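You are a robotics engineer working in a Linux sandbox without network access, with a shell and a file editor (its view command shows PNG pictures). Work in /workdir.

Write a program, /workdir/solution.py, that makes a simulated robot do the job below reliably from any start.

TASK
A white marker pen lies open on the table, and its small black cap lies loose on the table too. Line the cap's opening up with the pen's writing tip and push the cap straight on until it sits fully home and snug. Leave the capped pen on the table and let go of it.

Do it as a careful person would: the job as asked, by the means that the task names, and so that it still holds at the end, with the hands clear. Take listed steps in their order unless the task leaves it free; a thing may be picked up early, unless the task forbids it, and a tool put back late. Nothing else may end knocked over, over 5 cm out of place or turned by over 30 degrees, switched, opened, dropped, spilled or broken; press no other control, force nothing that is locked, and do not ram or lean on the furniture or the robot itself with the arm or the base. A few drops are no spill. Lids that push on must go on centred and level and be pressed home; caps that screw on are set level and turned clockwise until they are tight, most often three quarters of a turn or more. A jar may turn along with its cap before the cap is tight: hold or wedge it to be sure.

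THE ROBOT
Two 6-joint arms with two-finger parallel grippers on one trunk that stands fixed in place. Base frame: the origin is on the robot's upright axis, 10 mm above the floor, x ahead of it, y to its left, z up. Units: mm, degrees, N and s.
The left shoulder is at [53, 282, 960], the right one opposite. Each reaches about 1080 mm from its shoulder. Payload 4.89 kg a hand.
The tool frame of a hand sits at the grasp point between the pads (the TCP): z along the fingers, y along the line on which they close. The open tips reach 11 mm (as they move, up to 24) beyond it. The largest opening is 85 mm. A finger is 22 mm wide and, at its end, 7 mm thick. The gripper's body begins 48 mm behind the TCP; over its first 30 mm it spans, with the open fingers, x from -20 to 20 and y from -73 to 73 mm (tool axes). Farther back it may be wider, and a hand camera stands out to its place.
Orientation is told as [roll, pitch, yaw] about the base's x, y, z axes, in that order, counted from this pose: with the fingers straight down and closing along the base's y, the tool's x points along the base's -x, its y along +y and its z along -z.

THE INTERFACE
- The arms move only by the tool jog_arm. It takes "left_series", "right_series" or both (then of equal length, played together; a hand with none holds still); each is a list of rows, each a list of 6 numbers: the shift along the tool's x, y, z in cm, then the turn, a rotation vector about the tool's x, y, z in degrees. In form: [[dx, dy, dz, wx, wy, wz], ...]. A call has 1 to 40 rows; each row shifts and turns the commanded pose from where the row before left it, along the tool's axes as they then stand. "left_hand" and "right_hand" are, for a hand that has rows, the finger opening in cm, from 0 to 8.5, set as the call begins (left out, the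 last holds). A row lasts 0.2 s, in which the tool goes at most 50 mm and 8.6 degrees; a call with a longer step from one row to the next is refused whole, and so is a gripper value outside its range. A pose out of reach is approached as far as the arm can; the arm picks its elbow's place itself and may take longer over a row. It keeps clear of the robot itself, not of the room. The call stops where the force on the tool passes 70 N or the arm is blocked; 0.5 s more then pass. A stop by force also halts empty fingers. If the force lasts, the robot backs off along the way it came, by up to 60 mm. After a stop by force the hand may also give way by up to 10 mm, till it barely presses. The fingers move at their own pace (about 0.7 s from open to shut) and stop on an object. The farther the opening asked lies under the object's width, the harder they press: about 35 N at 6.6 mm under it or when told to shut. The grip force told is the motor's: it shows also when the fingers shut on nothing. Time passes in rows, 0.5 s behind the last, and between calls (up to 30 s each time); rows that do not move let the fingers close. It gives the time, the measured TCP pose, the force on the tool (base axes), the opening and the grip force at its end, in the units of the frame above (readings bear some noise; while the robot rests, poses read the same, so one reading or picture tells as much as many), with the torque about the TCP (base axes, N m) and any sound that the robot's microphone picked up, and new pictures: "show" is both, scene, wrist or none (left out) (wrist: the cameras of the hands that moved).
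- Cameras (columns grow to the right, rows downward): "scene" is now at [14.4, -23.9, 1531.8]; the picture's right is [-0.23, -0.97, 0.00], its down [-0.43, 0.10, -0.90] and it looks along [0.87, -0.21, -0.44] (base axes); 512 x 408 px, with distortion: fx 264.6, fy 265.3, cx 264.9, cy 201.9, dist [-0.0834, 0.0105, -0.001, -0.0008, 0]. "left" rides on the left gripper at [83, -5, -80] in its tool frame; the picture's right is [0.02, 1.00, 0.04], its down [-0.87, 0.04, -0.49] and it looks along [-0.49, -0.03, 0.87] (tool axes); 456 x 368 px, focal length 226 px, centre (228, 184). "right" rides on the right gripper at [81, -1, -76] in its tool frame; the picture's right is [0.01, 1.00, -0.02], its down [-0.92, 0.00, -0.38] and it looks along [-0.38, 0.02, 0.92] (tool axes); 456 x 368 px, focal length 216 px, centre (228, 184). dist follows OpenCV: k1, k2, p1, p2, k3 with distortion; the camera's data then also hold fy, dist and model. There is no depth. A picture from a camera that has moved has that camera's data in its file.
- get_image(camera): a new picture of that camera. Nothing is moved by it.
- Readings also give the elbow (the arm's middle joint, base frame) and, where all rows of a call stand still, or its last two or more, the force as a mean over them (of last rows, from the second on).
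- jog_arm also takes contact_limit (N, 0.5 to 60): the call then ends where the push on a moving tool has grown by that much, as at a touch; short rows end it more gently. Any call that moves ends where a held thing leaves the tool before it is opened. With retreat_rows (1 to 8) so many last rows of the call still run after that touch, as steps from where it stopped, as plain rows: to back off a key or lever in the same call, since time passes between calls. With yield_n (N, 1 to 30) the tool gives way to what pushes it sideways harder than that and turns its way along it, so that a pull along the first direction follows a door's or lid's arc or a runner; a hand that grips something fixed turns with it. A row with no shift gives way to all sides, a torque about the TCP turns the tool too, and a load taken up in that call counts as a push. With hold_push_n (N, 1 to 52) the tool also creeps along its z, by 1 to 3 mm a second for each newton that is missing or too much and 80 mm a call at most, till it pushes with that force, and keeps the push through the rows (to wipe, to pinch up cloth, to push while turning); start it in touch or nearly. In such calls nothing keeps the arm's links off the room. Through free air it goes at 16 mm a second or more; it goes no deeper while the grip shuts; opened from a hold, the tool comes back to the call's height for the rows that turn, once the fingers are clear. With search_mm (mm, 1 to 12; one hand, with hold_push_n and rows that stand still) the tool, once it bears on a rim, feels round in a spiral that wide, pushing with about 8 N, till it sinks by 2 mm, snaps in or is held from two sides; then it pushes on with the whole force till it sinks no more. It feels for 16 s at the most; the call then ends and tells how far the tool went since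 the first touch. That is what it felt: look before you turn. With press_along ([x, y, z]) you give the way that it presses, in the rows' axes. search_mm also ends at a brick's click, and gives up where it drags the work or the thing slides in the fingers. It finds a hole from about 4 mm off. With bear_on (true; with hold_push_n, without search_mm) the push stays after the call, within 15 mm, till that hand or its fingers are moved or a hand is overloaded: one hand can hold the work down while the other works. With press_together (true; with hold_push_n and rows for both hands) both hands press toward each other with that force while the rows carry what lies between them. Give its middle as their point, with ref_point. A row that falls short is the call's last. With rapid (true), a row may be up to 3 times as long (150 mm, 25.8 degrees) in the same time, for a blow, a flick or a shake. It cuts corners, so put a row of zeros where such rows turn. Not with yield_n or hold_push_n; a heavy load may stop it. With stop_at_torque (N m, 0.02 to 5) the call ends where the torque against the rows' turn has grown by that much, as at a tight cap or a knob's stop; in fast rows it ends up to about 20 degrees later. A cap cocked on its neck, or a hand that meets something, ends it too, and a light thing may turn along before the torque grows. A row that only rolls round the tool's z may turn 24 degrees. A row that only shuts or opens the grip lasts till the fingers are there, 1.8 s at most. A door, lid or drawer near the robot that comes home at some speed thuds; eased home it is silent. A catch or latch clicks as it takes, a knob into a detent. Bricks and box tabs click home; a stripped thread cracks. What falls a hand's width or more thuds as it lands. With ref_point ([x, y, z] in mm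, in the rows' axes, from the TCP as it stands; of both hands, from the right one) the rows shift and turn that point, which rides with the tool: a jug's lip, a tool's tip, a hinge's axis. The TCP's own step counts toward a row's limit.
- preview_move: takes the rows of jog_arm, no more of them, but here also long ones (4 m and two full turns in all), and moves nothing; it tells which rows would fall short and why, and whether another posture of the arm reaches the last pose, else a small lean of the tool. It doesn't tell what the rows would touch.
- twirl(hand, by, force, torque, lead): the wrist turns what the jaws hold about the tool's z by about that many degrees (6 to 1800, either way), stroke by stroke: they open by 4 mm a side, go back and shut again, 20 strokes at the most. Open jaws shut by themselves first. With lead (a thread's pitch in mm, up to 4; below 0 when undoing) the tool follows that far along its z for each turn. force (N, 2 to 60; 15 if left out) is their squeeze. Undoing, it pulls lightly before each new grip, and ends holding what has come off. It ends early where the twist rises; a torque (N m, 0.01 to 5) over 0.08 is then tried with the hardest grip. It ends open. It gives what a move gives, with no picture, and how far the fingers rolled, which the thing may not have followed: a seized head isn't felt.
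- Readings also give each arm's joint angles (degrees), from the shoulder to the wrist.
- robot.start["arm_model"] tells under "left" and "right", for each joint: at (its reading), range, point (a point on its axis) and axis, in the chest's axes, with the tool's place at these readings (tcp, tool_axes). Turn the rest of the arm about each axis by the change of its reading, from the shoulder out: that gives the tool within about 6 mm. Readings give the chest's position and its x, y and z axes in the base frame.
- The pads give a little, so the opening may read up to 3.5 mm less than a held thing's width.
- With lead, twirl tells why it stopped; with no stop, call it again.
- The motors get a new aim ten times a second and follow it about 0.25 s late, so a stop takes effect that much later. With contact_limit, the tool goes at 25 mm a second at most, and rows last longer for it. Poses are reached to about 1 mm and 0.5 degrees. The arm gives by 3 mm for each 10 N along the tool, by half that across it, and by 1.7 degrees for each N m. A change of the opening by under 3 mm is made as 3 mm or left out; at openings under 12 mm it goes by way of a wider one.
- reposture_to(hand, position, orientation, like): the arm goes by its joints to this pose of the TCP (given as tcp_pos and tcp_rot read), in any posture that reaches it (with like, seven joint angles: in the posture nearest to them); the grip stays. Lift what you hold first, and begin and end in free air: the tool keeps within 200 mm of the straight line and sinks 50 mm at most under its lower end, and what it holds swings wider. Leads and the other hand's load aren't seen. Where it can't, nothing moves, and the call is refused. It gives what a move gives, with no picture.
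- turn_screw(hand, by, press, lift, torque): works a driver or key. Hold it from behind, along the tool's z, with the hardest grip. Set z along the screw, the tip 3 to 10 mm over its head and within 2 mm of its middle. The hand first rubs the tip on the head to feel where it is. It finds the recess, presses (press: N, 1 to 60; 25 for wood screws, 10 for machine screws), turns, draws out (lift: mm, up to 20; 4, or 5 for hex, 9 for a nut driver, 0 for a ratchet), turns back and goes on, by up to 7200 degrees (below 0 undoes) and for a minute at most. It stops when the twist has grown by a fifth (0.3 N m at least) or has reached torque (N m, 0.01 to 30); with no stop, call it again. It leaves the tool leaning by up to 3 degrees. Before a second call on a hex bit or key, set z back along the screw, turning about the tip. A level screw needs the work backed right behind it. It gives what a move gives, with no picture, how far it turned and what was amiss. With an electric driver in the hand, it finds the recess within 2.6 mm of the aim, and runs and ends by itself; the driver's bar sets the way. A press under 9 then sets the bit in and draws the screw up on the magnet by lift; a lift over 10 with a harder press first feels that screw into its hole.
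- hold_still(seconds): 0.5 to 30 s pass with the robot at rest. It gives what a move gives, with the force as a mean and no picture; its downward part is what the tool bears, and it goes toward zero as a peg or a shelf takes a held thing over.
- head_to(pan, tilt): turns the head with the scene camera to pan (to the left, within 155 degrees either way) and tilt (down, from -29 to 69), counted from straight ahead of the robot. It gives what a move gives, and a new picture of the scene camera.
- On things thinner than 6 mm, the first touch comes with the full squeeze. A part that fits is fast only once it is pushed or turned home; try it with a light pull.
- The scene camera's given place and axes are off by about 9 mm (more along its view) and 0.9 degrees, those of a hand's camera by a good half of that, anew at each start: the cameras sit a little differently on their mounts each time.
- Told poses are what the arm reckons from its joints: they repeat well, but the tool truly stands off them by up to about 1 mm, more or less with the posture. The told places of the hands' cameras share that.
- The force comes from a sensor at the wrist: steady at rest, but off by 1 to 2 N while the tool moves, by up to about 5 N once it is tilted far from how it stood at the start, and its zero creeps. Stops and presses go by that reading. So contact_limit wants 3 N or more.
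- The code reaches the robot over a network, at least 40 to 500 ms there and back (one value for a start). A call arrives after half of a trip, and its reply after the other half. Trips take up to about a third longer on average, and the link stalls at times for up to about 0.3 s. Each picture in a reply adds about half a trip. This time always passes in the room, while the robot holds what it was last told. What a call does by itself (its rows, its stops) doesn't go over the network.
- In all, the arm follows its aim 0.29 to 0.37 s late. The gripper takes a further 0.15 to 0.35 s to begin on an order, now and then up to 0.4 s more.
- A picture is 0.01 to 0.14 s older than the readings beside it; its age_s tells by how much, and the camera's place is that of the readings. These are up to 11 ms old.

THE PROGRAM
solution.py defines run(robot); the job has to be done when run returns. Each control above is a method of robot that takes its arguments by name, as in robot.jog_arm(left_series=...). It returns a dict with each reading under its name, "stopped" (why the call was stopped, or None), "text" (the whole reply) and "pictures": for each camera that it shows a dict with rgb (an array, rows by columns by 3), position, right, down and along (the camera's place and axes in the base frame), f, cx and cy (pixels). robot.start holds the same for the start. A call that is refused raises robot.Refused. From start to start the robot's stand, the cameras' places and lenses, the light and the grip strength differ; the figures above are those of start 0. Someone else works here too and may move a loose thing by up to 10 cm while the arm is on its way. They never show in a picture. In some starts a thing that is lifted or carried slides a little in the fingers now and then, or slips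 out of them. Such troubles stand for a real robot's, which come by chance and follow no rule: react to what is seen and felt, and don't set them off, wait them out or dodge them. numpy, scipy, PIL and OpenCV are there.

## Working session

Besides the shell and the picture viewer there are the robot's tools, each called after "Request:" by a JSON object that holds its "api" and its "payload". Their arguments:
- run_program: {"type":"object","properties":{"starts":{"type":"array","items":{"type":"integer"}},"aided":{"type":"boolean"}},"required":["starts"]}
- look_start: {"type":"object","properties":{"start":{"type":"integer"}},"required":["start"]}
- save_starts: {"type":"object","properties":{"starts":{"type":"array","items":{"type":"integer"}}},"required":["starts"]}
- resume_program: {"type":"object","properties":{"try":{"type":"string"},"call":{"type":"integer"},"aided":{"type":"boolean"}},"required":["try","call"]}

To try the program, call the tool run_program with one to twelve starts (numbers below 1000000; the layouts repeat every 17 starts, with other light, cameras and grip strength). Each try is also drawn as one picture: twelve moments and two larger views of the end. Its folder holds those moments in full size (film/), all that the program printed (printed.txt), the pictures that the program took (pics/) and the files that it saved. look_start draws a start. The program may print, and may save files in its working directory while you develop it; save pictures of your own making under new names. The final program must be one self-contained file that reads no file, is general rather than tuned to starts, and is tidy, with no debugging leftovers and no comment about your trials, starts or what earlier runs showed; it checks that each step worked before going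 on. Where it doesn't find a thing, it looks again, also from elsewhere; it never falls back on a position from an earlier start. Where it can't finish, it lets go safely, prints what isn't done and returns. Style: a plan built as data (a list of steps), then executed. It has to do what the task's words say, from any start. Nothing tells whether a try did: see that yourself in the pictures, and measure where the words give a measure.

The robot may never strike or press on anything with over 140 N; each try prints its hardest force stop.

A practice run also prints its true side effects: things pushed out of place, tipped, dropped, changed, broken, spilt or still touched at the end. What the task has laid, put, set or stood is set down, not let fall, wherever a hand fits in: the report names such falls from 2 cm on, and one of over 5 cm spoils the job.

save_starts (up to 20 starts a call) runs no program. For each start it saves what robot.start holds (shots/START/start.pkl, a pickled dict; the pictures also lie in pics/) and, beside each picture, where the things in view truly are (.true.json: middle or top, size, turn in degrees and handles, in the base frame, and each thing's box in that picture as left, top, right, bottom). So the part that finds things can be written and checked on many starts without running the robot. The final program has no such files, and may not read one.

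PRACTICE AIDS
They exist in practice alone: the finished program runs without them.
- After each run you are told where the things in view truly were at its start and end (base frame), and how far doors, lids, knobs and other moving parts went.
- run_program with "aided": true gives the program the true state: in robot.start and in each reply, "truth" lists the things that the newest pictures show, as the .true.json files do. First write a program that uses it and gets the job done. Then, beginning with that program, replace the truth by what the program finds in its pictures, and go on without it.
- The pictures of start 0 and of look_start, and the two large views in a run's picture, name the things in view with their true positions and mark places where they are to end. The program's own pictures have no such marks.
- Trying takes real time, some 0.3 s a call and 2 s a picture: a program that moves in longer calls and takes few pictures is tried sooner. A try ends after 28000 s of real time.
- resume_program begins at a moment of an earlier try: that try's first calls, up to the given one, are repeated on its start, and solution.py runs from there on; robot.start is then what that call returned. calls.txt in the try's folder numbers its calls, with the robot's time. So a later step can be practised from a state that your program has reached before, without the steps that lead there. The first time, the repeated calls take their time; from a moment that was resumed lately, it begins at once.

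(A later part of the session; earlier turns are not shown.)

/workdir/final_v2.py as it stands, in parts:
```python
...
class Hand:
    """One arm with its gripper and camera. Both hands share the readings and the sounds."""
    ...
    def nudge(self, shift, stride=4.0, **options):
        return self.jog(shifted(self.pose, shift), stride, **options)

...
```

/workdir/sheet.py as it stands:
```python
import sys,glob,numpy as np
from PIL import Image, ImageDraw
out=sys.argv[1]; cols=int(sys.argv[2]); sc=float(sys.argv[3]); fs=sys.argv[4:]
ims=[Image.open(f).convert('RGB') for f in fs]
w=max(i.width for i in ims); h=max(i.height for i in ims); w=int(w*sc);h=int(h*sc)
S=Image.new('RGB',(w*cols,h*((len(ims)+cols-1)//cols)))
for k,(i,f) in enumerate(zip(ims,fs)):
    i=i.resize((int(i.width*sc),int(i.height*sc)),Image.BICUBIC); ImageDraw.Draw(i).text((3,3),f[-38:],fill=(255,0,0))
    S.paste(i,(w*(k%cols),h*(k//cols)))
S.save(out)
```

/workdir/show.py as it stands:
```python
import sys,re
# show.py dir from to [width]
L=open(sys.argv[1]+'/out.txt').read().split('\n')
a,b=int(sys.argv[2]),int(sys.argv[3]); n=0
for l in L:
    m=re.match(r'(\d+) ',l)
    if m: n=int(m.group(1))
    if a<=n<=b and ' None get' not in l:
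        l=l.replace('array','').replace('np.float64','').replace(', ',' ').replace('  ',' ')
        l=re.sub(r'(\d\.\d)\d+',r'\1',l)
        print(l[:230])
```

Request:
{"api": "run_program", "payload": {"starts": [2020,2021], "aided": true}}

```text
start 2020: the program ran to its end; ended at 373 s after 199 calls; force stops 0; side effects: none; picture: runs/016_start2020/film.png
truly, at the start (base frame, mm): marker pen middle [844.0, 45.0, 814.0], turned -95.0 degrees; marker cap middle [758.0, -160.0, 826.0], turned -127.0 degrees
truly, at the end (base frame, mm): marker pen middle [844.0, 45.0, 814.0], turned -95.0 degrees
Done: the cap is home and the pen lies on the table.
calls 200 cpu 6 heard [('press_from_ends', 45)]

start 2021: the program ran to its end; ended at 286 s after 147 calls; force stops 0; side effects: none; picture: runs/016_start2021/film.png
truly, at the start (base frame, mm): marker pen middle [873.0, 47.0, 805.0], turned -95.0 degrees; marker cap middle [802.0, -136.0, 817.0], turned 161.0 degrees
truly, at the end (base frame, mm): marker pen middle [870.0, 47.0, 805.0], turned -95.0 degrees
Done: the cap is home and the pen lies on the table.
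calls 148 cpu 6 heard [('press_home', 25)]
```

```bash
cd /workdir && grep -n "get_image\|head_to" runs/015_start2020/calls.txt | tail -20; grep -n "==" runs/016_start2020/out.txt | tail -8; python show.py runs/016_start2020 98 182
```

```text
50:50 107.1 s get_image
52:52 113.7 s get_image
55:55 120.4 s get_image
73:73 154.2 s get_image
82:82 173.6 s get_image
122:122 243.3 s get_image
189:189 348.1 s get_image
191:191 349.7 s get_image
192:192 350.9 s head_to
194:194 355.1 s get_image
197:197 361.7 s get_image
245:245 446.6 s get_image
311:311 550.3 s get_image
313:313 551.9 s get_image
314:314 553.0 s head_to
316:316 557.5 s get_image
319:319 564.5 s get_image
370:370 653.2 s get_image
425:425 740.7 s get_image
444:444 776.1 s get_image
97:== take hold of the cap
107:== line the opening up with the tip
110:== slide the cap over the tip
113:== press the cap home
141:== let go of pen and cap
150:== press the cap home from both ends
207:== put the capped pen back in its place
228:== take the hands away
98 205.6 jog r [763.8 -93.9 833.9] [0.4 21.6 -90.1] F [1.7 -12.2 0.5] g 15.9 31.6  pen [764 -32 814] y178 t90 cap [764 -87 815] y178 t89 D55
99 206.9 jog l [764.3 -5.2 832.1] [-0.2 -14.5 -90.1] F [-1.2 13.8 1.0] g 15.7 31.9  pen [764 -33 814] y178 t90 cap [764 -88 815] y178 t89 D55
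100 208.2 jog r [763.8 -93.7 833.5] [0.4 21.4 -90.1] F [0.9 -15.8 0.7] g 15.9 31.8  pen [764 -33 814] y177 t90 cap [764 -87 814] y178 t89 D54
101 209.6 jog l [764.3 -5.0 832.1] [-0.2 -14.3 -90.1] F [-1.2 16.3 1.3] g 15.7 32.1  pen [765 -33 814] y177 t90 cap [764 -88 814] y178 t89 D55
102 210.9 jog r [764.1 -93.6 833.8] [0.4 21.2 -90.1] F [1.3 -18.3 -0.2] g 15.9 32.0  pen [765 -33 814] y177 t90 cap [764 -87 815] y178 t89 D54
103 212.3 jog l [764.8 -5.3 831.7] [-0.2 -14.3 -90.1] F [-1.0 19.5 2.2] g 15.7 31.5  pen [765 -33 814] y-180 t90 cap [764 -88 815] y178 t89 D55
104 213.6 jog r [763.9 -93.4 833.5] [0.5 21.1 -90.2] F [2.0 -20.4 0.6] g 15.9 32.1  pen [765 -33 814] y180 t90 cap [764 -88 814] y179 t89 D55
105 214.9 jog l [764.6 -5.7 831.9] [-0.3 -14.1 -90.1] F [-1.7 21.1 1.7] g 15.7 32.3  pen [765 -34 814] y179 t90 cap [764 -89 814] y179 t90 D55
106 216.3 jog r [764.2 -93.3 833.8] [0.4 20.9 -90.2] F [1.4 -21.8 -0.4] g 15.9 31.8  pen [765 -34 814] y179 t90 cap [764 -88 814] y179 t90 D54
107 217.6 jog l [764.9 -5.4 832.0] [-0.3 -14.0 -90.1] F [-1.3 23.8 1.5] g 15.7 32.2  pen [765 -33 814] y179 t90 cap [764 -88 814] y179 t90 D55
108 219.0 jog r [763.9 -93.2 833.7] [0.4 20.9 -90.2] F [1.6 -23.5 0.6] g 15.9 31.7  pen [765 -33 814] y179 t90 cap [764 -88 814] y179 t90 D55
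109 220.4 jog l [764.5 -8.5 831.9] [-0.3 -14.0 -90.1] F [-1.9 21.0 1.1] g 15.9 32.2  pen [765 -36 814] y-179 t90 cap [764 -91 815] y180 t90 D55
110 221.7 jog r [764.0 -90.5 834.0] [0.4 20.9 -90.2] F [1.4 -22.1 0.4] g 15.7 31.9  pen [765 -36 814] y-179 t90 cap [764 -90 814] y180 t90 D54
111 223.0 jog l [764.3 -6.4 831.7] [-0.2 -14.0 -90.1] F [-0.8 17.7 1.9] g 15.7 31.8  pen [764 -34 814] y-179 t90 cap [764 -89 814] y-180 t90 D55
112 224.4 jog r [763.7 -90.1 834.2] [0.4 21.3 -90.1] F [0.3 -14.8 0.1] g 15.7 32.0  pen [764 -35 814] y-178 t90 cap [764 -90 814] y-180 t90 D55
113 225.7 jog l [763.8 -6.1 831.8] [-0.2 -14.2 -90.0] F [0.2 10.9 1.3] g 15.7 32.0  pen [764 -34 814] y-177 t90 cap [763 -89 815] y-179 t90 D55
114 227.1 jog r [762.9 -90.4 834.7] [0.4 21.7 -90.0] F [0.6 -7.9 0.6] g 15.7 32.0  pen [764 -35 815] y-176 t89 cap [763 -90 815] y-179 t91 D55
115 228.4 jog l [763.9 -6.4 832.0] [-0.2 -14.6 -90.2] F [-0.5 4.8 0.9] g 15.7 31.9  pen [764 -34 815] y-175 t89 cap [763 -89 815] y-178 t91 D55
116 229.7 jog r [762.8 -90.6 834.4] [0.5 22.1 -89.9] F [1.1 -2.0 1.5] g 15.7 31.8  pen [763 -35 815] y-175 t89 cap [763 -90 815] y-178 t91 D55
  -> 805.7 Pen(point=([763.1 -68.2 812.5]) yaw=(-90.2) capped=False quality=2.5) Cap(point=([ 762.3 -155.1 813.8]) yaw=(89.7) upright=False quality=(2.9)) [3.5 0.3] [ 2.4 -1.9] False
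== let go of pen and cap
117 231.5 jog r [762.7 -89.7 834.3] [0.5 22.1 -89.9] F [0.4 0.4 0.4] g 20.9 0.1  pen [764 -36 815] y-173 t89 cap [763 -92 815] y-175 t93 D56
118 233.2 jog r [762.7 -89.7 834.4] [0.5 22.1 -89.9] F [0.6 0.1 0.5] g 37.7 0.0  pen [764 -36 815] y-173 t89 cap [763 -92 815] y-175 t93 D56
119 234.9 jog l [763.7 -8.1 831.9] [-0.2 -15.0 -90.2] F [-0.1 -0.7 0.1] g 20.9 0.0  pen [766 -36 814] y180 t90 cap [765 -91 814] y178 t90 D55
120 236.7 jog l [763.6 -8.1 831.9] [-0.2 -15.0 -90.2] F [-0.1 -0.7 0.0] g 37.7 0.1  pen [767 -36 814] y180 t90 cap [766 -91 814] y179 t90 D55
121 238.6 jog r [762.2 -105.6 883.9] [0.5 22.1 -89.9] F [0.1 0.8 0.7] g 37.7 0.1  pen [767 -36 814] y180 t90 cap [766 -91 814] y179 t90 D55
122 240.6 jog l [763.6 7.2 881.4] [-0.2 -15.0 -90.2] F [0.2 -0.7 -0.1] g 37.7 0.0  pen [767 -36 814] y180 t90 cap [766 -91 814] y179 t90 D55
123 245.3 jog r [642.0 -270.0 1108.2] [0.2 -27.7 20.1] F [0.5 -0.1 2.1] g 85.3 0.1  pen [767 -36 814] y180 t90 cap [766 -91 814] y179 t90 D55
  -> 805.7 Pen(point=([763.1 -68.2 812.5]) yaw=(-90.2) capped=False quality=2.5) Cap(point=([ 762.3 -155.1 813.8]) yaw=(89.7) upright=False quality=(2.9)) [3.5 0.3] [ 2.4 -1.9] False
== press the cap home from both ends
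124 248.4 jog l [749.4 -49.0 908.3] [-0.1 -12.1 -26.0] F [0.0 -0.7 0.2] g 85.3 0.1  pen [767 -36 814] y180 t90 cap [766 -91 814] y179 t90 D55
126 250.9 jog l [766.2 -9.5 852.5] [-7.2 0.0 -0.5] F [-0.4 -0.8 0.1] g 85.3 0.0  pen [767 -36 814] y180 t90 cap [766 -91 814] y179 t90 D55
127 253.4 jog l [765.8 -9.0 831.6] [-7.7 0.0 -0.5] F [-0.3 -0.6 0.2] g 85.3 0.1 L pen [767 -36 814] y180 t90 cap [766 -91 814] y179 t90 D55
128 256.0 jog l [766.4 -8.4 825.3] [-7.8 0.0 -0.5] F [-0.1 0.0 1.1] g 85.3 0.4 L ['stopped in row 10 (lef'] pen [767 -36 814] y180 t90 cap [766 -91 814] y179 t90 D55
129 257.5 jog l [766.6 -8.4 825.1] [-8.0 -0.1 -0.5] F [-0.2 -0.4 0.9] g 85.3 0.5 L ['stopped in row 4 (left'] pen [767 -36 814] y180 t90 cap [766 -91 814] y179 t90 D55
130 258.8 jog l [766.7 -8.2 825.9] [-7.5 -0.1 -0.5] F [-0.3 -0.4 0.0] g 85.3 0.0  pen [767 -36 814] y180 t90 cap [766 -91 814] y179 t90 D55
131 261.0 jog l [765.9 -18.7 825.7] [-7.5 -0.1 -0.5] F [-0.1 -0.4 0.6] g 85.3 0.1  pen [766 -39 814] y180 t90 cap [766 -94 814] y180 t90 D55
132 262.5 jog l [766.6 -19.0 824.7] [-8.0 -0.3 -0.6] F [-0.8 0.6 6.8] g 85.5 0.8  pen [767 -39 814] y180 t90 cap [766 -94 814] y180 t90 D55
133 265.9 jog r [764.3 -140.3 869.4] [0.2 -14.9 89.7] F [0.2 0.1 0.4] g 0.0 26.0  pen [767 -39 814] y179 t90 cap [766 -94 814] y179 t90 D55
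134 267.2 jog r [765.4 -141.5 869.6] [-0.4 -14.9 89.8] F [-0.2 -0.3 0.2] g 0.0 25.7  pen [767 -39 814] y179 t90 cap [766 -94 814] y179 t90 D55
135 269.3 jog r [764.9 -141.8 833.5] [0.2 -15.4 89.1] F [0.2 0.1 0.8] g 0.0 26.2  pen [767 -39 814] y179 t90 cap [766 -94 814] y179 t90 D55
136 270.7 jog r [764.8 -141.5 834.0] [0.2 -14.9 89.6] F [0.2 0.3 0.8] g 0.0 25.9  pen [767 -39 814] y179 t90 cap [766 -94 814] y179 t90 D55
137 273.5 jog r [765.2 -129.5 834.1] [0.2 -14.9 89.6] F [0.4 -1.1 0.1] g 0.0 21.5 L ['stopped in row 11 (rig'] pen [768 -38 814] y178 t90 cap [766 -93 814] y180 t90 D55
138 274.9 jog l [766.7 -19.0 824.2] [-8.0 -0.2 -0.6] F [-0.1 3.1 2.6] g 86.1 1.6  pen [768 -39 814] y179 t90 cap [766 -94 814] y-180 t90 D55
139 276.2 jog r [765.4 -129.9 834.2] [0.2 -14.7 89.6] F [0.5 -4.1 0.2] g 0.0 21.6  pen [768 -38 814] y179 t90 cap [766 -93 814] y-180 t90 D55
140 277.5 jog l [767.1 -18.8 824.3] [-7.9 -0.2 -0.5] F [0.8 5.2 2.6] g 86.1 1.8  pen [768 -39 814] y178 t90 cap [766 -94 814] y180 t90 D55
141 278.9 jog r [765.6 -129.8 834.2] [0.2 -14.5 89.6] F [0.5 -7.4 0.1] g 0.0 22.5  pen [768 -39 814] y179 t90 cap [767 -93 814] y-180 t90 D54
142 280.2 jog l [767.1 -19.1 824.3] [-7.9 -0.2 -0.6] F [0.0 8.3 3.1] g 86.1 1.2  pen [768 -39 814] y178 t90 cap [767 -93 814] y-180 t90 D54
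143 281.6 jog r [765.8 -129.7 834.2] [0.2 -14.3 89.5] F [-0.1 -10.0 -0.2] g 0.0 21.9  pen [768 -39 814] y179 t90 cap [767 -93 814] y-179 t90 D54
144 282.9 jog l [767.0 -19.3 824.3] [-7.8 -0.3 -0.4] F [1.5 11.0 3.3] g 86.1 1.2  pen [768 -39 814] y178 t90 cap [767 -94 814] y-179 t90 D55
145 284.2 jog r [765.8 -129.6 834.3] [0.2 -14.2 89.5] F [0.2 -12.6 0.3] g 0.0 21.6  pen [768 -39 814] y178 t90 cap [767 -94 814] y-178 t90 D55
146 285.6 jog l [767.0 -19.4 824.4] [-7.7 -0.2 -0.4] F [1.1 13.1 3.6] g 86.1 1.3  pen [768 -39 814] y178 t91 cap [767 -94 814] y-178 t90 D55
147 286.9 jog r [766.0 -129.5 834.3] [0.3 -14.0 89.5] F [-0.1 -14.9 0.2] g 0.0 22.1  pen [768 -39 814] y178 t90 cap [767 -94 814] y-178 t90 D55
148 288.2 jog l [767.0 -19.4 824.5] [-7.6 -0.2 -0.4] F [0.9 16.0 3.9] g 86.1 1.8  pen [768 -39 814] y178 t91 cap [767 -94 814] y-178 t90 D55
149 289.6 jog r [765.7 -129.4 834.4] [0.2 -13.9 89.4] F [0.9 -17.0 0.0] g 0.0 22.2  pen [768 -39 814] y178 t91 cap [767 -94 814] y-178 t90 D55
150 290.9 jog l [767.1 -19.5 824.5] [-7.5 -0.2 -0.4] F [0.1 18.5 4.1] g 86.1 1.8  pen [768 -39 814] y178 t91 cap [767 -94 814] y-178 t90 D55
151 292.3 jog r [766.1 -129.4 834.4] [0.3 -13.7 89.4] F [-0.1 -20.4 0.2] g 0.0 21.6  pen [768 -39 814] y178 t91 cap [767 -94 814] y-178 t90 D55
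152 293.6 jog l [767.9 -20.0 824.8] [-7.4 -0.2 -0.4] F [-0.3 23.0 4.5] g 86.1 2.0  pen [769 -39 814] y178 t91 cap [768 -94 814] y-179 t90 D55
153 294.9 jog r [766.1 -129.7 834.5] [0.2 -13.5 89.3] F [0.5 -25.1 -0.3] g 0.0 21.5  pen [769 -39 814] y178 t91 cap [768 -94 814] y-179 t90 D55
154 296.3 jog l [768.3 -20.1 824.6] [-7.3 -0.1 -0.5] F [-1.3 24.6 4.8] g 86.1 1.6  pen [769 -39 814] y178 t91 cap [768 -94 814] y-179 t90 D55
155 297.6 jog r [766.2 -129.4 834.5] [0.2 -13.4 89.2] F [0.8 -27.1 0.4] g 0.0 22.1  pen [769 -39 814] y178 t91 cap [768 -94 814] y-180 t90 D55
156 299.0 jog l [768.4 -20.1 824.7] [-7.2 -0.2 -0.4] F [-0.8 28.9 4.8] g 86.1 2.2  pen [769 -39 814] y178 t91 cap [768 -94 814] y180 t90 D55
157 300.3 jog r [766.3 -129.4 834.6] [0.3 -13.2 89.2] F [0.2 -30.2 -0.1] g 0.0 22.0  pen [769 -39 814] y178 t91 cap [768 -94 814] y180 t90 D55
158 301.6 jog l [768.6 -20.2 824.6] [-7.2 -0.2 -0.4] F [-1.2 32.1 6.4] g 86.4 2.3  pen [769 -39 814] y178 t91 cap [768 -94 814] y180 t90 D55
159 303.0 jog r [766.6 -129.3 834.5] [0.3 -13.1 89.2] F [0.0 -32.7 0.2] g 0.0 21.9  pen [769 -39 814] y178 t91 cap [768 -94 814] y180 t90 D55
160 304.3 jog l [769.1 -20.3 824.8] [-7.0 -0.2 -0.4] F [-1.4 34.0 5.6] g 86.4 2.4  pen [770 -39 814] y177 t91 cap [768 -94 814] y179 t90 D55
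161 305.6 jog r [767.6 -129.3 834.5] [0.3 -12.8 89.1] F [-0.1 -36.8 -0.1] g 0.0 21.6  pen [770 -39 814] y178 t91 cap [769 -94 814] y179 t90 D55
162 307.0 jog l [769.3 -20.1 824.7] [-7.0 -0.2 -0.3] F [-0.7 36.9 6.8] g 86.4 2.2  pen [770 -39 814] y178 t91 cap [769 -94 814] y179 t90 D55
163 308.3 jog r [767.2 -129.1 834.6] [0.3 -12.7 89.1] F [0.0 -39.6 0.1] g 0.0 22.3  pen [770 -39 814] y178 t91 cap [769 -94 814] y177 t90 D55
164 309.7 jog l [769.3 -20.2 824.8] [-6.9 -0.2 -0.3] F [-1.0 39.7 7.3] g 86.4 2.6  pen [770 -39 815] y177 t91 cap [769 -94 814] y177 t90 D55
165 311.0 jog r [766.9 -128.7 835.1] [0.3 -12.5 89.0] F [-0.6 -42.3 0.6] g 0.0 21.9  pen [770 -39 815] y178 t91 cap [768 -94 814] y173 t89 D55
166 312.4 jog l [769.4 -20.2 824.9] [-6.8 -0.2 -0.3] F [-1.6 42.4 7.6] g 86.4 2.9  pen [770 -39 815] y177 t91 cap [769 -94 814] y178 t90 D55
167 313.7 jog r [767.5 -128.7 834.4] [0.2 -12.3 89.0] F [0.3 -44.5 0.4] g 0.0 21.8 ['heard: snap'] pen [770 -40 814] y178 t91 cap [769 -94 814] y178 t90 D54
168 315.2 jog l [769.2 -18.5 824.7] [-7.2 -0.2 -0.3] F [-0.6 34.4 6.9] g 86.4 2.4  pen [770 -38 814] y178 t91 cap [769 -91 814] y178 t90 D53
169 316.8 jog r [767.0 -127.7 834.2] [0.1 -13.3 89.2] F [2.0 -29.0 0.2] g 0.0 22.4  pen [770 -39 814] y178 t91 cap [768 -92 814] y178 t90 D53
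170 318.3 jog l [768.2 -17.7 824.6] [-7.5 -0.2 -0.4] F [-0.2 22.1 4.3] g 86.1 1.7  pen [769 -37 814] y178 t91 cap [768 -91 814] y178 t90 D54
171 319.8 jog r [766.3 -128.2 834.3] [0.2 -13.9 89.4] F [1.0 -16.7 0.7] g 0.0 21.9  pen [769 -39 814] y178 t90 cap [768 -92 814] y179 t90 D53
172 321.4 jog l [767.2 -17.1 824.3] [-7.9 -0.2 -0.4] F [0.2 9.4 3.2] g 86.1 1.7  pen [768 -37 814] y179 t90 cap [767 -90 814] y179 t90 D53
173 322.9 jog r [765.5 -128.7 834.1] [0.2 -14.7 89.6] F [-0.1 -4.2 0.4] g 0.0 22.3  pen [768 -39 814] y179 t90 cap [767 -92 814] y179 t90 D53
174 324.5 jog r [765.5 -145.8 834.1] [0.2 -14.9 89.7] F [0.5 0.3 0.7] g 0.0 25.7 ['stopped in row 6 (left hand): the held thing left the tool; the commanded pose is now the measured one'] pen [767 -40 814] y179 t90 cap [766 -94 81
175 326.1 jog l [766.0 -17.2 829.8] [-8.1 -0.2 -0.6] F [-0.2 -0.6 0.0] g 85.3 0.0  pen [767 -41 814] y179 t90 cap [766 -94 814] y179 t90 D53
176 328.0 jog r [765.3 -145.7 884.5] [0.2 -14.9 89.6] F [0.6 0.3 0.0] g 0.0 25.6  pen [767 -41 814] y179 t90 cap [766 -94 814] y179 t90 D53
177 330.0 jog l [766.0 -17.3 879.9] [-8.1 -0.2 -0.6] F [0.5 -0.7 -0.5] g 85.3 0.0  pen [767 -41 814] y179 t90 cap [766 -94 814] y179 t90 D53
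178 333.3 jog r [639.9 -270.5 1107.9] [0.0 -28.2 20.2] F [1.1 -1.0 1.9] g 85.3 0.1  pen [767 -41 814] y179 t90 cap [766 -94 814] y179 t90 D53
  -> 805.7 Pen(point=([765.6 -70.5 813.8]) yaw=(-90.4) capped=True quality=2.5) Cap(point=([ 762.3 -155.1 813.8]) yaw=(89.7) upright=False quality=(2.9)) [3.5 0.3] [ 2.4 -1.9] True
== put the capped pen back in its place
179 335.4 jog l [752.0 -51.0 909.5] [0.0 -11.8 -26.2] F [-0.1 -0.5 0.0] g 85.3 0.2  pen [767 -41 814] y179 t90 cap [766 -94 814] y179 t90 D53
181 338.9 jog l [766.2 -27.5 859.3] [0.3 -23.9 -91.1] F [0.0 -0.3 0.3] g 38.0 0.1  pen [767 -41 814] y179 t90 cap [766 -94 814] y179 t90 D53
182 341.4 jog l [766.4 -26.9 838.6] [0.3 -23.9 -91.1] F [-0.1 -0.9 0.6] g 38.0 0.0 L pen [767 -41 814] y179 t90 cap [766 -94 814] y179 t90 D53
```

```bash
cd /workdir && python - <<'E'
L=[l.split() for l in open('runs/015_start2020/calls.txt')]
t=[float(l[1]) for l in L]
for a,b in((82,122),(122,190),(197,245),(245,312),(319,370),(370,426)):
    print(' '.join(f"{i+1}:{t[i]-t[i-1]:.1f}" for i in range(a,b))); print()
E
python show.py runs/016_start2021 90 128
python sheet.py /tmp/s.png 3 1.3 runs/015_start2020/pics/{149,228,283,358,415,472}_left.png
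```

```text
83:2.3 84:2.8 85:2.5 86:1.3 87:1.4 88:1.9 89:6.7 90:1.3 91:1.4 92:1.3 93:1.4 94:1.3 95:1.3 96:1.4 97:1.3 98:1.4 99:1.3 100:1.3 101:1.4 102:1.3 103:1.3 104:1.4 105:1.3 106:1.4 107:1.3 108:1.4 109:1.3 110:1.4 111:1.3 112:1.3 113:1.4 114:1.7 115:1.8 116:1.5 117:1.7 118:2.0 119:1.9 120:4.8 121:3.1 122:0.1

123:2.4 124:2.5 125:2.6 126:1.4 127:1.3 128:2.2 129:1.5 130:3.4 131:2.1 132:1.4 133:2.8 134:1.3 135:1.3 136:1.4 137:1.3 138:1.4 139:1.3 140:1.3 141:1.4 142:1.3 143:1.3 144:1.4 145:1.3 146:1.4 147:1.3 148:1.3 149:1.4 150:1.3 151:1.4 152:1.3 153:1.3 154:1.4 155:1.3 156:1.3 157:1.4 158:1.3 159:1.4 160:1.3 161:1.4 162:1.3 163:1.3 164:1.4 165:1.3 166:1.3 167:1.4 168:1.3 169:1.4 170:1.3 171:1.3 172:1.4 173:1.3 174:1.5 175:1.6 176:1.5 177:1.6 178:1.5 179:1.6 180:2.1 181:1.6 182:1.9 183:2.0 184:3.3 185:1.3 186:1.6 187:3.1 188:1.4 189:0.1 190:1.5

198:3.3 199:2.7 200:2.9 201:1.3 202:1.3 203:2.0 204:4.7 205:2.7 206:2.6 207:1.3 208:1.4 209:1.7 210:1.4 211:2.1 212:2.0 213:1.4 214:1.3 215:1.3 216:1.4 217:1.3 218:1.3 219:1.4 220:1.3 221:1.4 222:1.4 223:1.3 224:1.3 225:1.4 226:1.3 227:1.4 228:1.3 229:1.4 230:1.3 231:1.3 232:1.4 233:1.3 234:1.4 235:1.3 236:1.3 237:1.8 238:1.9 239:1.8 240:1.9 241:1.9 242:2.0 243:4.7 244:3.2 245:0.1

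246:2.3 247:2.6 248:2.6 249:1.4 250:1.4 251:2.3 252:1.6 253:3.3 254:2.1 255:2.9 256:1.3 257:1.4 258:1.3 259:1.4 260:1.3 261:1.3 262:1.4 263:1.3 264:1.4 265:1.3 266:1.3 267:1.4 268:1.3 269:1.4 270:1.3 271:1.4 272:1.3 273:1.3 274:1.4 275:1.3 276:1.4 277:1.3 278:1.3 279:1.4 280:1.3 281:1.4 282:1.3 283:1.4 284:1.3 285:1.4 286:1.3 287:1.3 288:1.4 289:1.3 290:1.4 291:1.3 292:1.3 293:1.4 294:1.3 295:1.4 296:1.5 297:1.5 298:1.6 299:1.5 300:1.6 301:1.5 302:2.0 303:1.6 304:1.9 305:2.0 306:3.3 307:1.3 308:1.6 309:3.1 310:1.4 311:0.1 312:1.4

320:3.3 321:2.6 322:2.9 323:1.4 324:1.3 325:2.0 326:4.7 327:2.7 328:2.5 329:1.3 330:1.3 331:2.0 332:2.1 333:2.1 334:1.4 335:1.3 336:1.4 337:1.3 338:1.3 339:1.4 340:1.3 341:1.4 342:1.3 343:1.4 344:1.3 345:1.4 346:1.3 347:1.3 348:1.4 349:1.3 350:1.3 351:1.4 352:1.3 353:1.3 354:1.4 355:1.3 356:1.4 357:1.3 358:1.4 359:1.3 360:1.4 361:1.3 362:1.8 363:1.9 364:1.5 365:1.8 366:1.9 367:2.0 368:4.7 369:3.1 370:0.2

371:2.3 372:2.5 373:2.6 374:1.4 375:1.3 376:2.2 377:1.5 378:3.3 379:1.4 380:2.1 381:1.4 382:2.8 383:1.4 384:1.3 385:1.3 386:1.4 387:1.3 388:1.3 389:1.4 390:1.3 391:1.4 392:1.3 393:1.4 394:1.3 395:1.3 396:1.4 397:1.3 398:1.4 399:1.3 400:1.3 401:1.4 402:1.3 403:1.3 404:1.4 405:1.3 406:1.4 407:1.3 408:1.3 409:1.4 410:1.3 411:1.4 412:1.3 413:1.5 414:1.6 415:1.5 416:1.6 417:1.6 418:1.6 419:2.3 420:1.6 421:1.9 422:1.9 423:3.2 424:2.1 425:0.1 426:3.3

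90 191.8 jog r [777.3 -74.6 824.4] [-0.3 21.7 -90.1] F [-0.5 -1.1 1.4] g 16.0 29.6 L ['stopped in row 30 (rig'] pen [777 -13 805] y-179 t90 cap [777 -68 805] y3 t89 D55
  -> 796.6 Pen(point=([776.9 -48.2 804.4]) yaw=(-89.7) capped=False quality=2.5) Cap(point=([ 777.1 -135.7 804.6]) yaw=(-89.8) upright=False quality=(3.2)) [-0.2 -6.5] [2.2 3.7] False
== press the cap home
91 193.1 jog l [776.9 15.8 823.6] [0.1 -14.7 -89.7] F [-0.5 2.6 -1.0] g 15.6 29.8  pen [777 -13 805] y-179 t90 cap [777 -68 805] y4 t89 D55
92 194.5 jog r [777.5 -74.9 824.5] [-0.3 21.6 -90.1] F [-0.9 -4.3 0.9] g 16.0 29.5  pen [777 -13 805] y-179 t90 cap [777 -68 805] y4 t89 D55
93 195.8 jog l [777.1 15.9 823.6] [0.1 -14.6 -89.7] F [-0.6 5.0 -0.7] g 15.6 29.5  pen [778 -13 805] y-180 t90 cap [778 -68 805] y4 t89 D55
94 197.2 jog r [777.3 -74.8 824.4] [-0.3 21.4 -90.1] F [0.2 -6.6 1.5] g 16.0 29.6  pen [777 -13 805] y-180 t90 cap [777 -68 805] y4 t89 D55
95 198.5 jog l [777.2 15.1 823.9] [0.1 -14.5 -89.7] F [-1.4 9.2 -0.3] g 15.6 30.4  pen [778 -14 805] y180 t90 cap [777 -69 805] y5 t89 D55
96 199.8 jog r [778.0 -75.2 824.5] [-0.3 21.3 -90.2] F [-0.4 -9.9 1.1] g 16.0 29.9  pen [778 -13 805] y180 t90 cap [778 -68 805] y5 t89 D55
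97 201.2 jog l [777.4 15.2 823.9] [0.1 -14.4 -89.7] F [-1.0 10.8 -0.4] g 15.6 29.7  pen [778 -14 805] y179 t90 cap [778 -68 805] y5 t89 D54
98 202.5 jog r [777.9 -75.1 824.5] [-0.3 21.2 -90.2] F [0.2 -12.1 1.4] g 16.0 29.8  pen [778 -13 805] y179 t90 cap [778 -68 805] y5 t89 D55
99 203.8 jog l [777.5 15.0 824.0] [0.1 -14.3 -89.7] F [-1.3 13.4 0.0] g 15.6 29.7  pen [778 -14 805] y179 t90 cap [778 -69 805] y5 t88 D55
100 205.2 jog r [778.0 -74.7 824.5] [-0.3 21.0 -90.2] F [-0.5 -15.7 1.2] g 16.0 29.4  pen [778 -13 805] y178 t90 cap [778 -68 805] y5 t88 D55
101 206.5 jog l [777.7 14.9 824.1] [0.1 -14.1 -89.6] F [-1.0 17.3 0.2] g 15.6 29.9  pen [778 -14 805] y178 t90 cap [778 -69 805] y5 t88 D55
102 207.9 jog r [778.4 -74.8 824.7] [-0.3 20.8 -90.3] F [-0.9 -19.3 1.4] g 16.0 29.5  pen [778 -13 805] y177 t90 cap [778 -68 805] y6 t88 D55
103 209.2 jog l [777.9 14.9 824.2] [0.1 -14.0 -89.5] F [-0.7 20.4 0.6] g 15.6 29.8  pen [778 -14 805] y177 t91 cap [778 -68 805] y6 t88 D54
104 210.6 jog r [778.9 -74.6 824.8] [-0.4 20.7 -90.3] F [-0.7 -21.7 1.3] g 16.0 30.0  pen [779 -13 805] y177 t91 cap [779 -68 805] y5 t88 D55
105 211.9 jog l [778.6 14.5 824.2] [0.1 -13.8 -89.5] F [-0.5 22.7 0.4] g 15.6 29.4  pen [779 -14 805] y176 t91 cap [779 -69 805] y4 t89 D55
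106 213.2 jog r [778.8 -74.2 824.6] [-0.3 20.5 -90.4] F [-0.6 -24.1 1.2] g 16.0 30.2  pen [779 -14 805] y176 t91 cap [779 -68 805] y4 t88 D54
107 214.6 jog l [778.1 14.7 823.5] [0.2 -13.7 -89.4] F [-0.1 25.7 1.2] g 15.6 30.1  pen [779 -14 805] y-179 t90 cap [779 -69 805] y4 t88 D55
108 215.9 jog r [779.0 -74.1 824.9] [-0.3 20.3 -90.5] F [-0.2 -27.1 1.2] g 16.0 30.0  pen [779 -14 805] y-180 t90 cap [779 -68 806] y5 t88 D54
109 217.2 jog l [778.2 13.5 823.7] [0.1 -13.5 -89.5] F [-0.3 27.9 0.5] g 15.6 29.7  pen [779 -15 805] y-179 t90 cap [779 -69 806] y5 t88 D54
110 218.6 jog r [779.0 -73.7 825.0] [-0.3 20.3 -90.5] F [-0.8 -27.1 1.5] g 15.6 30.3  pen [779 -15 805] y-179 t90 cap [779 -69 806] y6 t88 D54
111 219.9 jog l [778.8 12.4 823.6] [0.1 -13.4 -89.5] F [-1.4 27.4 0.3] g 15.6 29.9  pen [779 -16 805] y-179 t90 cap [779 -70 806] y6 t87 D54
112 221.3 jog r [778.9 -71.7 825.3] [-0.3 20.5 -90.3] F [-0.9 -25.0 1.5] g 15.6 29.7 ['heard: snap'] pen [779 -17 805] y-177 t90 cap [779 -70 806] y2 t89 D53
113 222.6 jog l [778.0 13.0 823.9] [0.1 -13.7 -89.6] F [0.0 20.8 0.3] g 15.6 29.4  pen [778 -15 805] y-175 t89 cap [778 -69 806] y2 t89 D54
114 223.9 jog r [778.3 -71.4 825.7] [-0.3 20.8 -90.1] F [-2.4 -17.5 1.2] g 15.6 29.5  pen [778 -16 805] y-174 t89 cap [778 -70 806] y2 t89 D54
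115 225.3 jog l [777.4 13.5 823.9] [0.1 -13.9 -89.6] F [0.9 12.8 0.2] g 15.6 29.5  pen [778 -15 806] y-174 t89 cap [778 -68 806] y2 t89 D53
116 226.6 jog r [777.3 -71.6 825.0] [-0.3 21.3 -90.1] F [-2.1 -8.8 2.2] g 15.6 29.4  pen [777 -16 805] y-176 t90 cap [777 -70 806] y0 t90 D54
117 227.9 jog l [777.0 13.6 823.7] [0.1 -14.2 -89.7] F [0.1 4.8 0.4] g 15.6 30.1  pen [777 -15 805] y-177 t90 cap [777 -68 805] y0 t90 D53
118 229.3 jog r [777.5 -71.6 825.0] [-0.3 21.6 -90.1] F [-1.3 -1.0 1.0] g 15.6 29.7  pen [777 -16 805] y-176 t90 cap [777 -70 805] y0 t90 D54
  -> 796.6 Pen(point=([776.9 -48.2 804.4]) yaw=(-89.7) capped=False quality=2.5) Cap(point=([ 777.1 -135.7 804.6]) yaw=(-89.8) upright=False quality=(3.2)) [-0.2 -6.5] [2.2 3.7] True
== let go of pen and cap
119 230.8 jog r [777.3 -71.3 825.1] [-0.3 22.1 -90.1] F [-1.1 -0.4 1.3] g 20.8 0.2  pen [777 -16 806] y-174 t89 cap [778 -70 806] y2 t89 D54
120 232.6 jog r [777.3 -71.2 825.1] [-0.3 22.1 -90.1] F [-1.0 -0.1 1.3] g 38.0 0.2  pen [777 -16 806] y-174 t89 cap [778 -70 806] y2 t89 D54
121 234.1 jog l [777.0 12.3 823.8] [0.1 -14.8 -89.7] F [-0.3 -0.2 -0.8] g 20.8 0.0  pen [777 -16 805] y-180 t90 cap [778 -70 805] y0 t90 D54
122 235.8 jog l [777.0 12.3 823.8] [0.1 -14.8 -89.7] F [-0.1 0.0 -0.7] g 37.6 0.1  pen [777 -16 805] y-180 t90 cap [778 -70 805] y0 t90 D54
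123 237.8 jog r [777.4 -86.1 875.1] [-0.3 22.1 -90.1] F [-0.6 0.1 1.3] g 38.0 0.0  pen [777 -16 805] y-180 t90 cap [778 -70 805] y0 t90 D54
124 239.7 jog l [776.8 26.9 873.6] [0.1 -14.8 -89.7] F [0.5 0.3 -0.3] g 37.6 0.0  pen [777 -16 805] y-180 t90 cap [778 -70 805] y0 t90 D54
125 244.5 jog r [639.6 -269.8 1102.9] [-0.3 -28.2 20.2] F [-0.8 -1.2 1.5] g 85.2 0.0  pen [777 -16 805] y-180 t90 cap [778 -70 805] y0 t90 D54
  -> 796.6 Pen(point=([776.9 -48.2 804.4]) yaw=(-89.7) capped=False quality=2.5) Cap(point=([ 777.1 -135.7 804.6]) yaw=(-89.8) upright=False quality=(3.2)) [-0.2 -6.5] [2.2 3.7] True
== put the capped pen back in its place
126 247.6 jog l [744.9 -42.1 882.6] [0.1 -12.3 -24.6] F [-0.2 0.5 0.3] g 84.8 0.0  pen [777 -16 805] y-180 t90 cap [778 -70 805] y0 t90 D54
128 250.9 jog l [776.1 -2.5 850.4] [-0.2 -23.9 -89.1] F [0.1 -0.5 0.0] g 38.4 0.1  pen [777 -16 805] y-180 t90 cap [778 -70 805] y0 t90 D54
```

View /tmp/s.png

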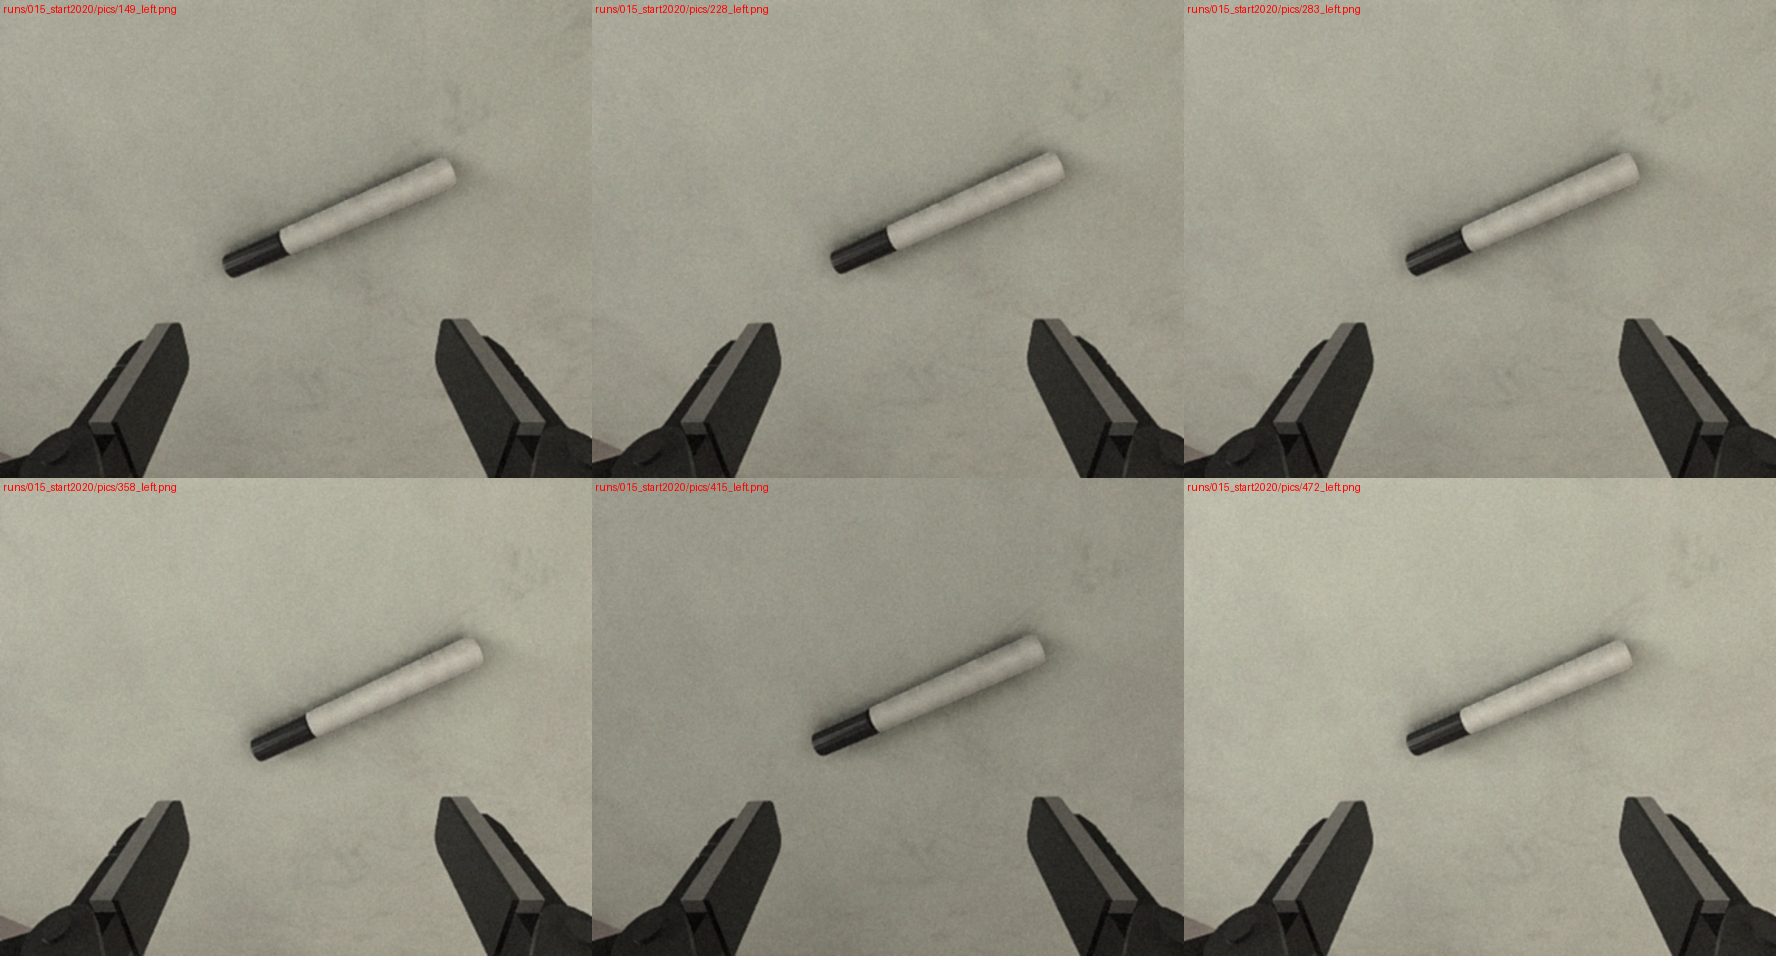

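```bash
cd /workdir && cat > solution.py <<'E'
def run(robot):
    print(robot.start['text'])
    print(robot.start.get('truth'))
    for c in ('left','right'):
        r=robot.get_image(camera=c); print(r.get('truth'))
E
```

```text
(no output)
```

Request:
{"api": "resume_program", "payload": {"try": "015_start2020", "call": 173, "aided": true}}

```text
start 2020: the program ran to its end; ended at 321 s after 2 calls; force stops 0; side effects: marker was pushed out of place; marker is still touched; marker/cap is still touched; picture: runs/017_start2020/film.png
truly, at the start (base frame, mm): marker pen middle [844.0, 45.0, 814.0], turned -95.0 degrees; marker cap middle [758.0, -160.0, 826.0], turned -127.0 degrees
truly, at the end (base frame, mm): marker pen middle [768.0, -40.0, 815.0], turned 172.0 degrees; marker cap middle [767.0, -94.0, 814.0], turned 175.0 degrees
time_s: 320.4
left_tcp_pos: [766.6, -21.4, 825.6]
left_tcp_rot: [-6.4, -0.2, 0.0]
left_force: [-0.6, 57.7, 7.7]
left_mean force: [-0.65, 57.74, 7.71]
left_moment: [0.34, -0.03, -0.07]
left_finger_gap: 86.1
left_grasp_force: 2.3
left_joint angles: [21.0, 54.1, 0.0, 58.0, 114.6, 84.1, 21.2]
left_elbow: [379.0, 290.1, 1209.0]
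right_tcp_pos: [763.7, -128.9, 834.3]
right_tcp_rot: [0.2, -11.6, 88.9]
right_force: [-1.3, -60.8, -0.3]
right_mean force: [-1.3, -60.36, 0.02]
right_moment: [-1.22, 0.12, -0.05]
right_finger_gap: 0.0
right_grasp_force: 22.0
right_joint angles: [8.6, 43.8, 0.0, 76.6, 122.2, 78.5, -80.2]
right_elbow: [349.8, -369.1, 1267.0]
right joints allow a turn about the tool's z of: [250.0, -90.0]
chest position: [-0.2, 0.0, 960.0]
chest axes: [[1.0, 0.0, 0.0002], [0.0, 1.0, 0.0], [-0.0002, 0.0, 1.0]]
head pan, tilt: [0.0, 39.9]
[{'name': 'marker pen', 'centre': [768.0, -40.0, 815.0], 'size': [16.0, 16.0, 123.0], 'yaw': 172.0, 'tilt': 92, 'foot_top_z': [804.0, 826.0]}, {'name': 'marker cap', 'centre': [767.0, -94.0, 814.0], 'size': [16.0, 16.0, 40.0], 'yaw': 175.0, 'tilt': 90, 'foot_top_z': [803.0, 825.0]}]
[{'name': 'marker pen', 'centre': [768.0, -40.0, 815.0], 'size': [16.0, 16.0, 123.0], 'yaw': 172.0, 'tilt': 92, 'foot_top_z': [804.0, 826.0]}, {'name': 'marker cap', 'centre': [767.0, -94.0, 814.0], 'size': [16.0, 16.0, 40.0], 'yaw': 175.0, 'tilt': 90, 'foot_top_z': [803.0, 825.0]}]
[{'name': 'marker pen', 'centre': [768.0, -40.0, 815.0], 'size': [16.0, 16.0, 123.0], 'yaw': 172.0, 'tilt': 92, 'foot_top_z': [804.0, 826.0]}, {'name': 'marker cap', 'centre': [767.0, -94.0, 814.0], 'size': [16.0, 16.0, 40.0], 'yaw': 175.0, 'tilt': 90, 'foot_top_z': [803.0, 825.0]}]
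```

Request:
{"api": "resume_program", "payload": {"try": "015_start2020", "call": 295, "aided": true}}

```text
start 2020: the program ran to its end; ended at 523 s after 2 calls; force stops 0; side effects: marker was pushed out of place; marker is still touched; marker/cap is still touched; picture: runs/018_start2020/film.png
truly, at the start (base frame, mm): marker pen middle [844.0, 45.0, 814.0], turned -95.0 degrees; marker cap middle [758.0, -160.0, 826.0], turned -127.0 degrees
truly, at the end (base frame, mm): marker pen middle [766.0, -48.0, 815.0], turned 15.0 degrees; marker cap middle [765.0, -102.0, 814.0], turned 175.0 degrees
time_s: 522.8
left_tcp_pos: [765.8, -28.9, 825.0]
left_tcp_rot: [-6.3, -0.1, 0.4]
left_force: [1.4, 57.8, 6.1]
left_mean force: [1.37, 57.91, 6.04]
left_moment: [0.4, -0.05, -0.03]
left_finger_gap: 86.7
left_grasp_force: 4.3
left_joint angles: [21.5, 54.7, 0.0, 57.0, 114.1, 84.2, 22.0]
left_elbow: [380.0, 286.1, 1206.0]
right_tcp_pos: [761.7, -136.3, 833.8]
right_tcp_rot: [0.1, -11.6, 88.4]
right_force: [-2.1, -59.8, 0.5]
right_mean force: [-1.95, -59.46, 0.44]
right_moment: [-1.06, 0.08, -0.05]
right_finger_gap: 0.0
right_grasp_force: 22.0
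right_joint angles: [8.1, 43.2, 0.0, 77.8, 122.8, 78.5, -80.2]
right_elbow: [346.8, -372.1, 1270.0]
right joints allow a turn about the tool's z of: [250.0, -90.0]
chest position: [-0.2, 0.0, 960.0]
chest axes: [[1.0, 0.0, 0.0002], [0.0, 1.0, 0.0], [-0.0002, 0.0, 1.0]]
head pan, tilt: [0.0, 39.9]
[{'name': 'marker pen', 'centre': [766.0, -48.0, 815.0], 'size': [16.0, 16.0, 123.0], 'yaw': 15.0, 'tilt': 91, 'foot_top_z': [805.0, 825.0]}, {'name': 'marker cap', 'centre': [765.0, -102.0, 814.0], 'size': [16.0, 16.0, 40.0], 'yaw': 175.0, 'tilt': 90, 'foot_top_z': [803.0, 825.0]}]
[{'name': 'marker pen', 'centre': [766.0, -48.0, 815.0], 'size': [16.0, 16.0, 123.0], 'yaw': 15.0, 'tilt': 91, 'foot_top_z': [805.0, 825.0]}, {'name': 'marker cap', 'centre': [765.0, -102.0, 814.0], 'size': [16.0, 16.0, 40.0], 'yaw': 175.0, 'tilt': 90, 'foot_top_z': [803.0, 825.0]}]
[{'name': 'marker pen', 'centre': [766.0, -48.0, 815.0], 'size': [16.0, 16.0, 123.0], 'yaw': 15.0, 'tilt': 91, 'foot_top_z': [805.0, 825.0]}, {'name': 'marker cap', 'centre': [765.0, -102.0, 814.0], 'size': [16.0, 16.0, 40.0], 'yaw': 175.0, 'tilt': 90, 'foot_top_z': [803.0, 825.0]}]
```

Request:
{"api": "resume_program", "payload": {"try": "015_start2020", "call": 412, "aided": true}}

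```text
start 2020: the program ran to its end; ended at 719 s after 2 calls; force stops 0; side effects: marker was pushed out of place; marker is still touched; marker/cap is still touched; picture: runs/019_start2020/film.png
truly, at the start (base frame, mm): marker pen middle [844.0, 45.0, 814.0], turned -95.0 degrees; marker cap middle [758.0, -160.0, 826.0], turned -127.0 degrees
truly, at the end (base frame, mm): marker pen middle [765.0, -58.0, 815.0], turned 13.0 degrees; marker cap middle [763.0, -112.0, 814.0], turned 178.0 degrees
time_s: 718.2
left_tcp_pos: [763.6, -39.2, 825.4]
left_tcp_rot: [-6.8, 0.1, -0.9]
left_force: [-2.1, 43.8, 5.8]
left_mean force: [-2.04, 44.67, 6.11]
left_moment: [0.23, -0.05, -0.17]
left_finger_gap: 86.1
left_grasp_force: 2.0
left_joint angles: [22.1, 55.2, 0.0, 55.9, 113.5, 83.6, 21.3]
left_elbow: [381.0, 282.1, 1202.0]
right_tcp_pos: [761.6, -146.9, 834.5]
right_tcp_rot: [0.0, -12.6, 88.3]
right_force: [-0.1, -46.4, 0.8]
right_mean force: [-0.63, -46.33, 0.87]
right_moment: [-0.85, 0.16, 0.01]
right_finger_gap: 0.0
right_grasp_force: 22.0
right_joint angles: [6.9, 42.6, 0.0, 78.9, 123.5, 77.5, -81.2]
right_elbow: [344.8, -378.1, 1273.0]
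right joints allow a turn about the tool's z of: [250.0, -90.0]
chest position: [-0.2, 0.0, 960.0]
chest axes: [[1.0, 0.0, 0.0003], [0.0, 1.0, 0.0], [-0.0003, 0.0, 1.0]]
head pan, tilt: [0.0, 39.9]
heard: snap
[{'name': 'marker pen', 'centre': [765.0, -58.0, 815.0], 'size': [16.0, 16.0, 123.0], 'yaw': 13.0, 'tilt': 91, 'foot_top_z': [805.0, 824.0]}, {'name': 'marker cap', 'centre': [763.0, -112.0, 814.0], 'size': [16.0, 16.0, 40.0], 'yaw': 178.0, 'tilt': 90, 'foot_top_z': [803.0, 825.0]}]
[{'name': 'marker pen', 'centre': [765.0, -58.0, 815.0], 'size': [16.0, 16.0, 123.0], 'yaw': 13.0, 'tilt': 91, 'foot_top_z': [805.0, 824.0]}, {'name': 'marker cap', 'centre': [763.0, -112.0, 814.0], 'size': [16.0, 16.0, 40.0], 'yaw': 178.0, 'tilt': 90, 'foot_top_z': [803.0, 825.0]}]
[{'name': 'marker pen', 'centre': [765.0, -58.0, 815.0], 'size': [16.0, 16.0, 123.0], 'yaw': 13.0, 'tilt': 91, 'foot_top_z': [805.0, 824.0]}, {'name': 'marker cap', 'centre': [763.0, -112.0, 814.0], 'size': [16.0, 16.0, 40.0], 'yaw': 178.0, 'tilt': 90, 'foot_top_z': [803.0, 825.0]}]
```

```bash
cd /workdir && ls final_v2.py && cat build.py && cat > probe_tail.py <<'E'

def run(robot):
    rd=dict(robot.start); rd['pictures']={c:robot.get_image(camera=c)['pictures'][c] for c in('left','right')}
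    snd=[]; L=Hand(robot,'left',rd,snd); R=Hand(robot,'right',rd,snd)
    def rep(t):
        T={x['name'][7:]:(x['centre'],x['yaw'],x['tilt']) for x in rd.get('truth',[])}
        print(t,R.pose,R.force,L.force,T,snd); snd.clear()
    rep('start')
    for i in range(3): R.nudge(np.zeros(3)); rep('still')
    X=np.array([1.,0,0])
    for d in (1.5,1.5,-1.5,-1.5,-1.5,-1.5,1.5,1.5):
        R.nudge(d*X); rep(f'x{d}')
E
python build.py probe_tail.py
```

```text
final_v2.py
import sys,glob
s=''.join(open(f).read() for f in sorted(glob.glob('/workdir/src/*.py')))
open('/workdir/vis.py','w').write(s)
for f in sys.argv[1:]: s+='\n'+open('/workdir/'+f).read()
open('/workdir/solution.py','w').write(s)
compile(s,'solution.py','exec')
```

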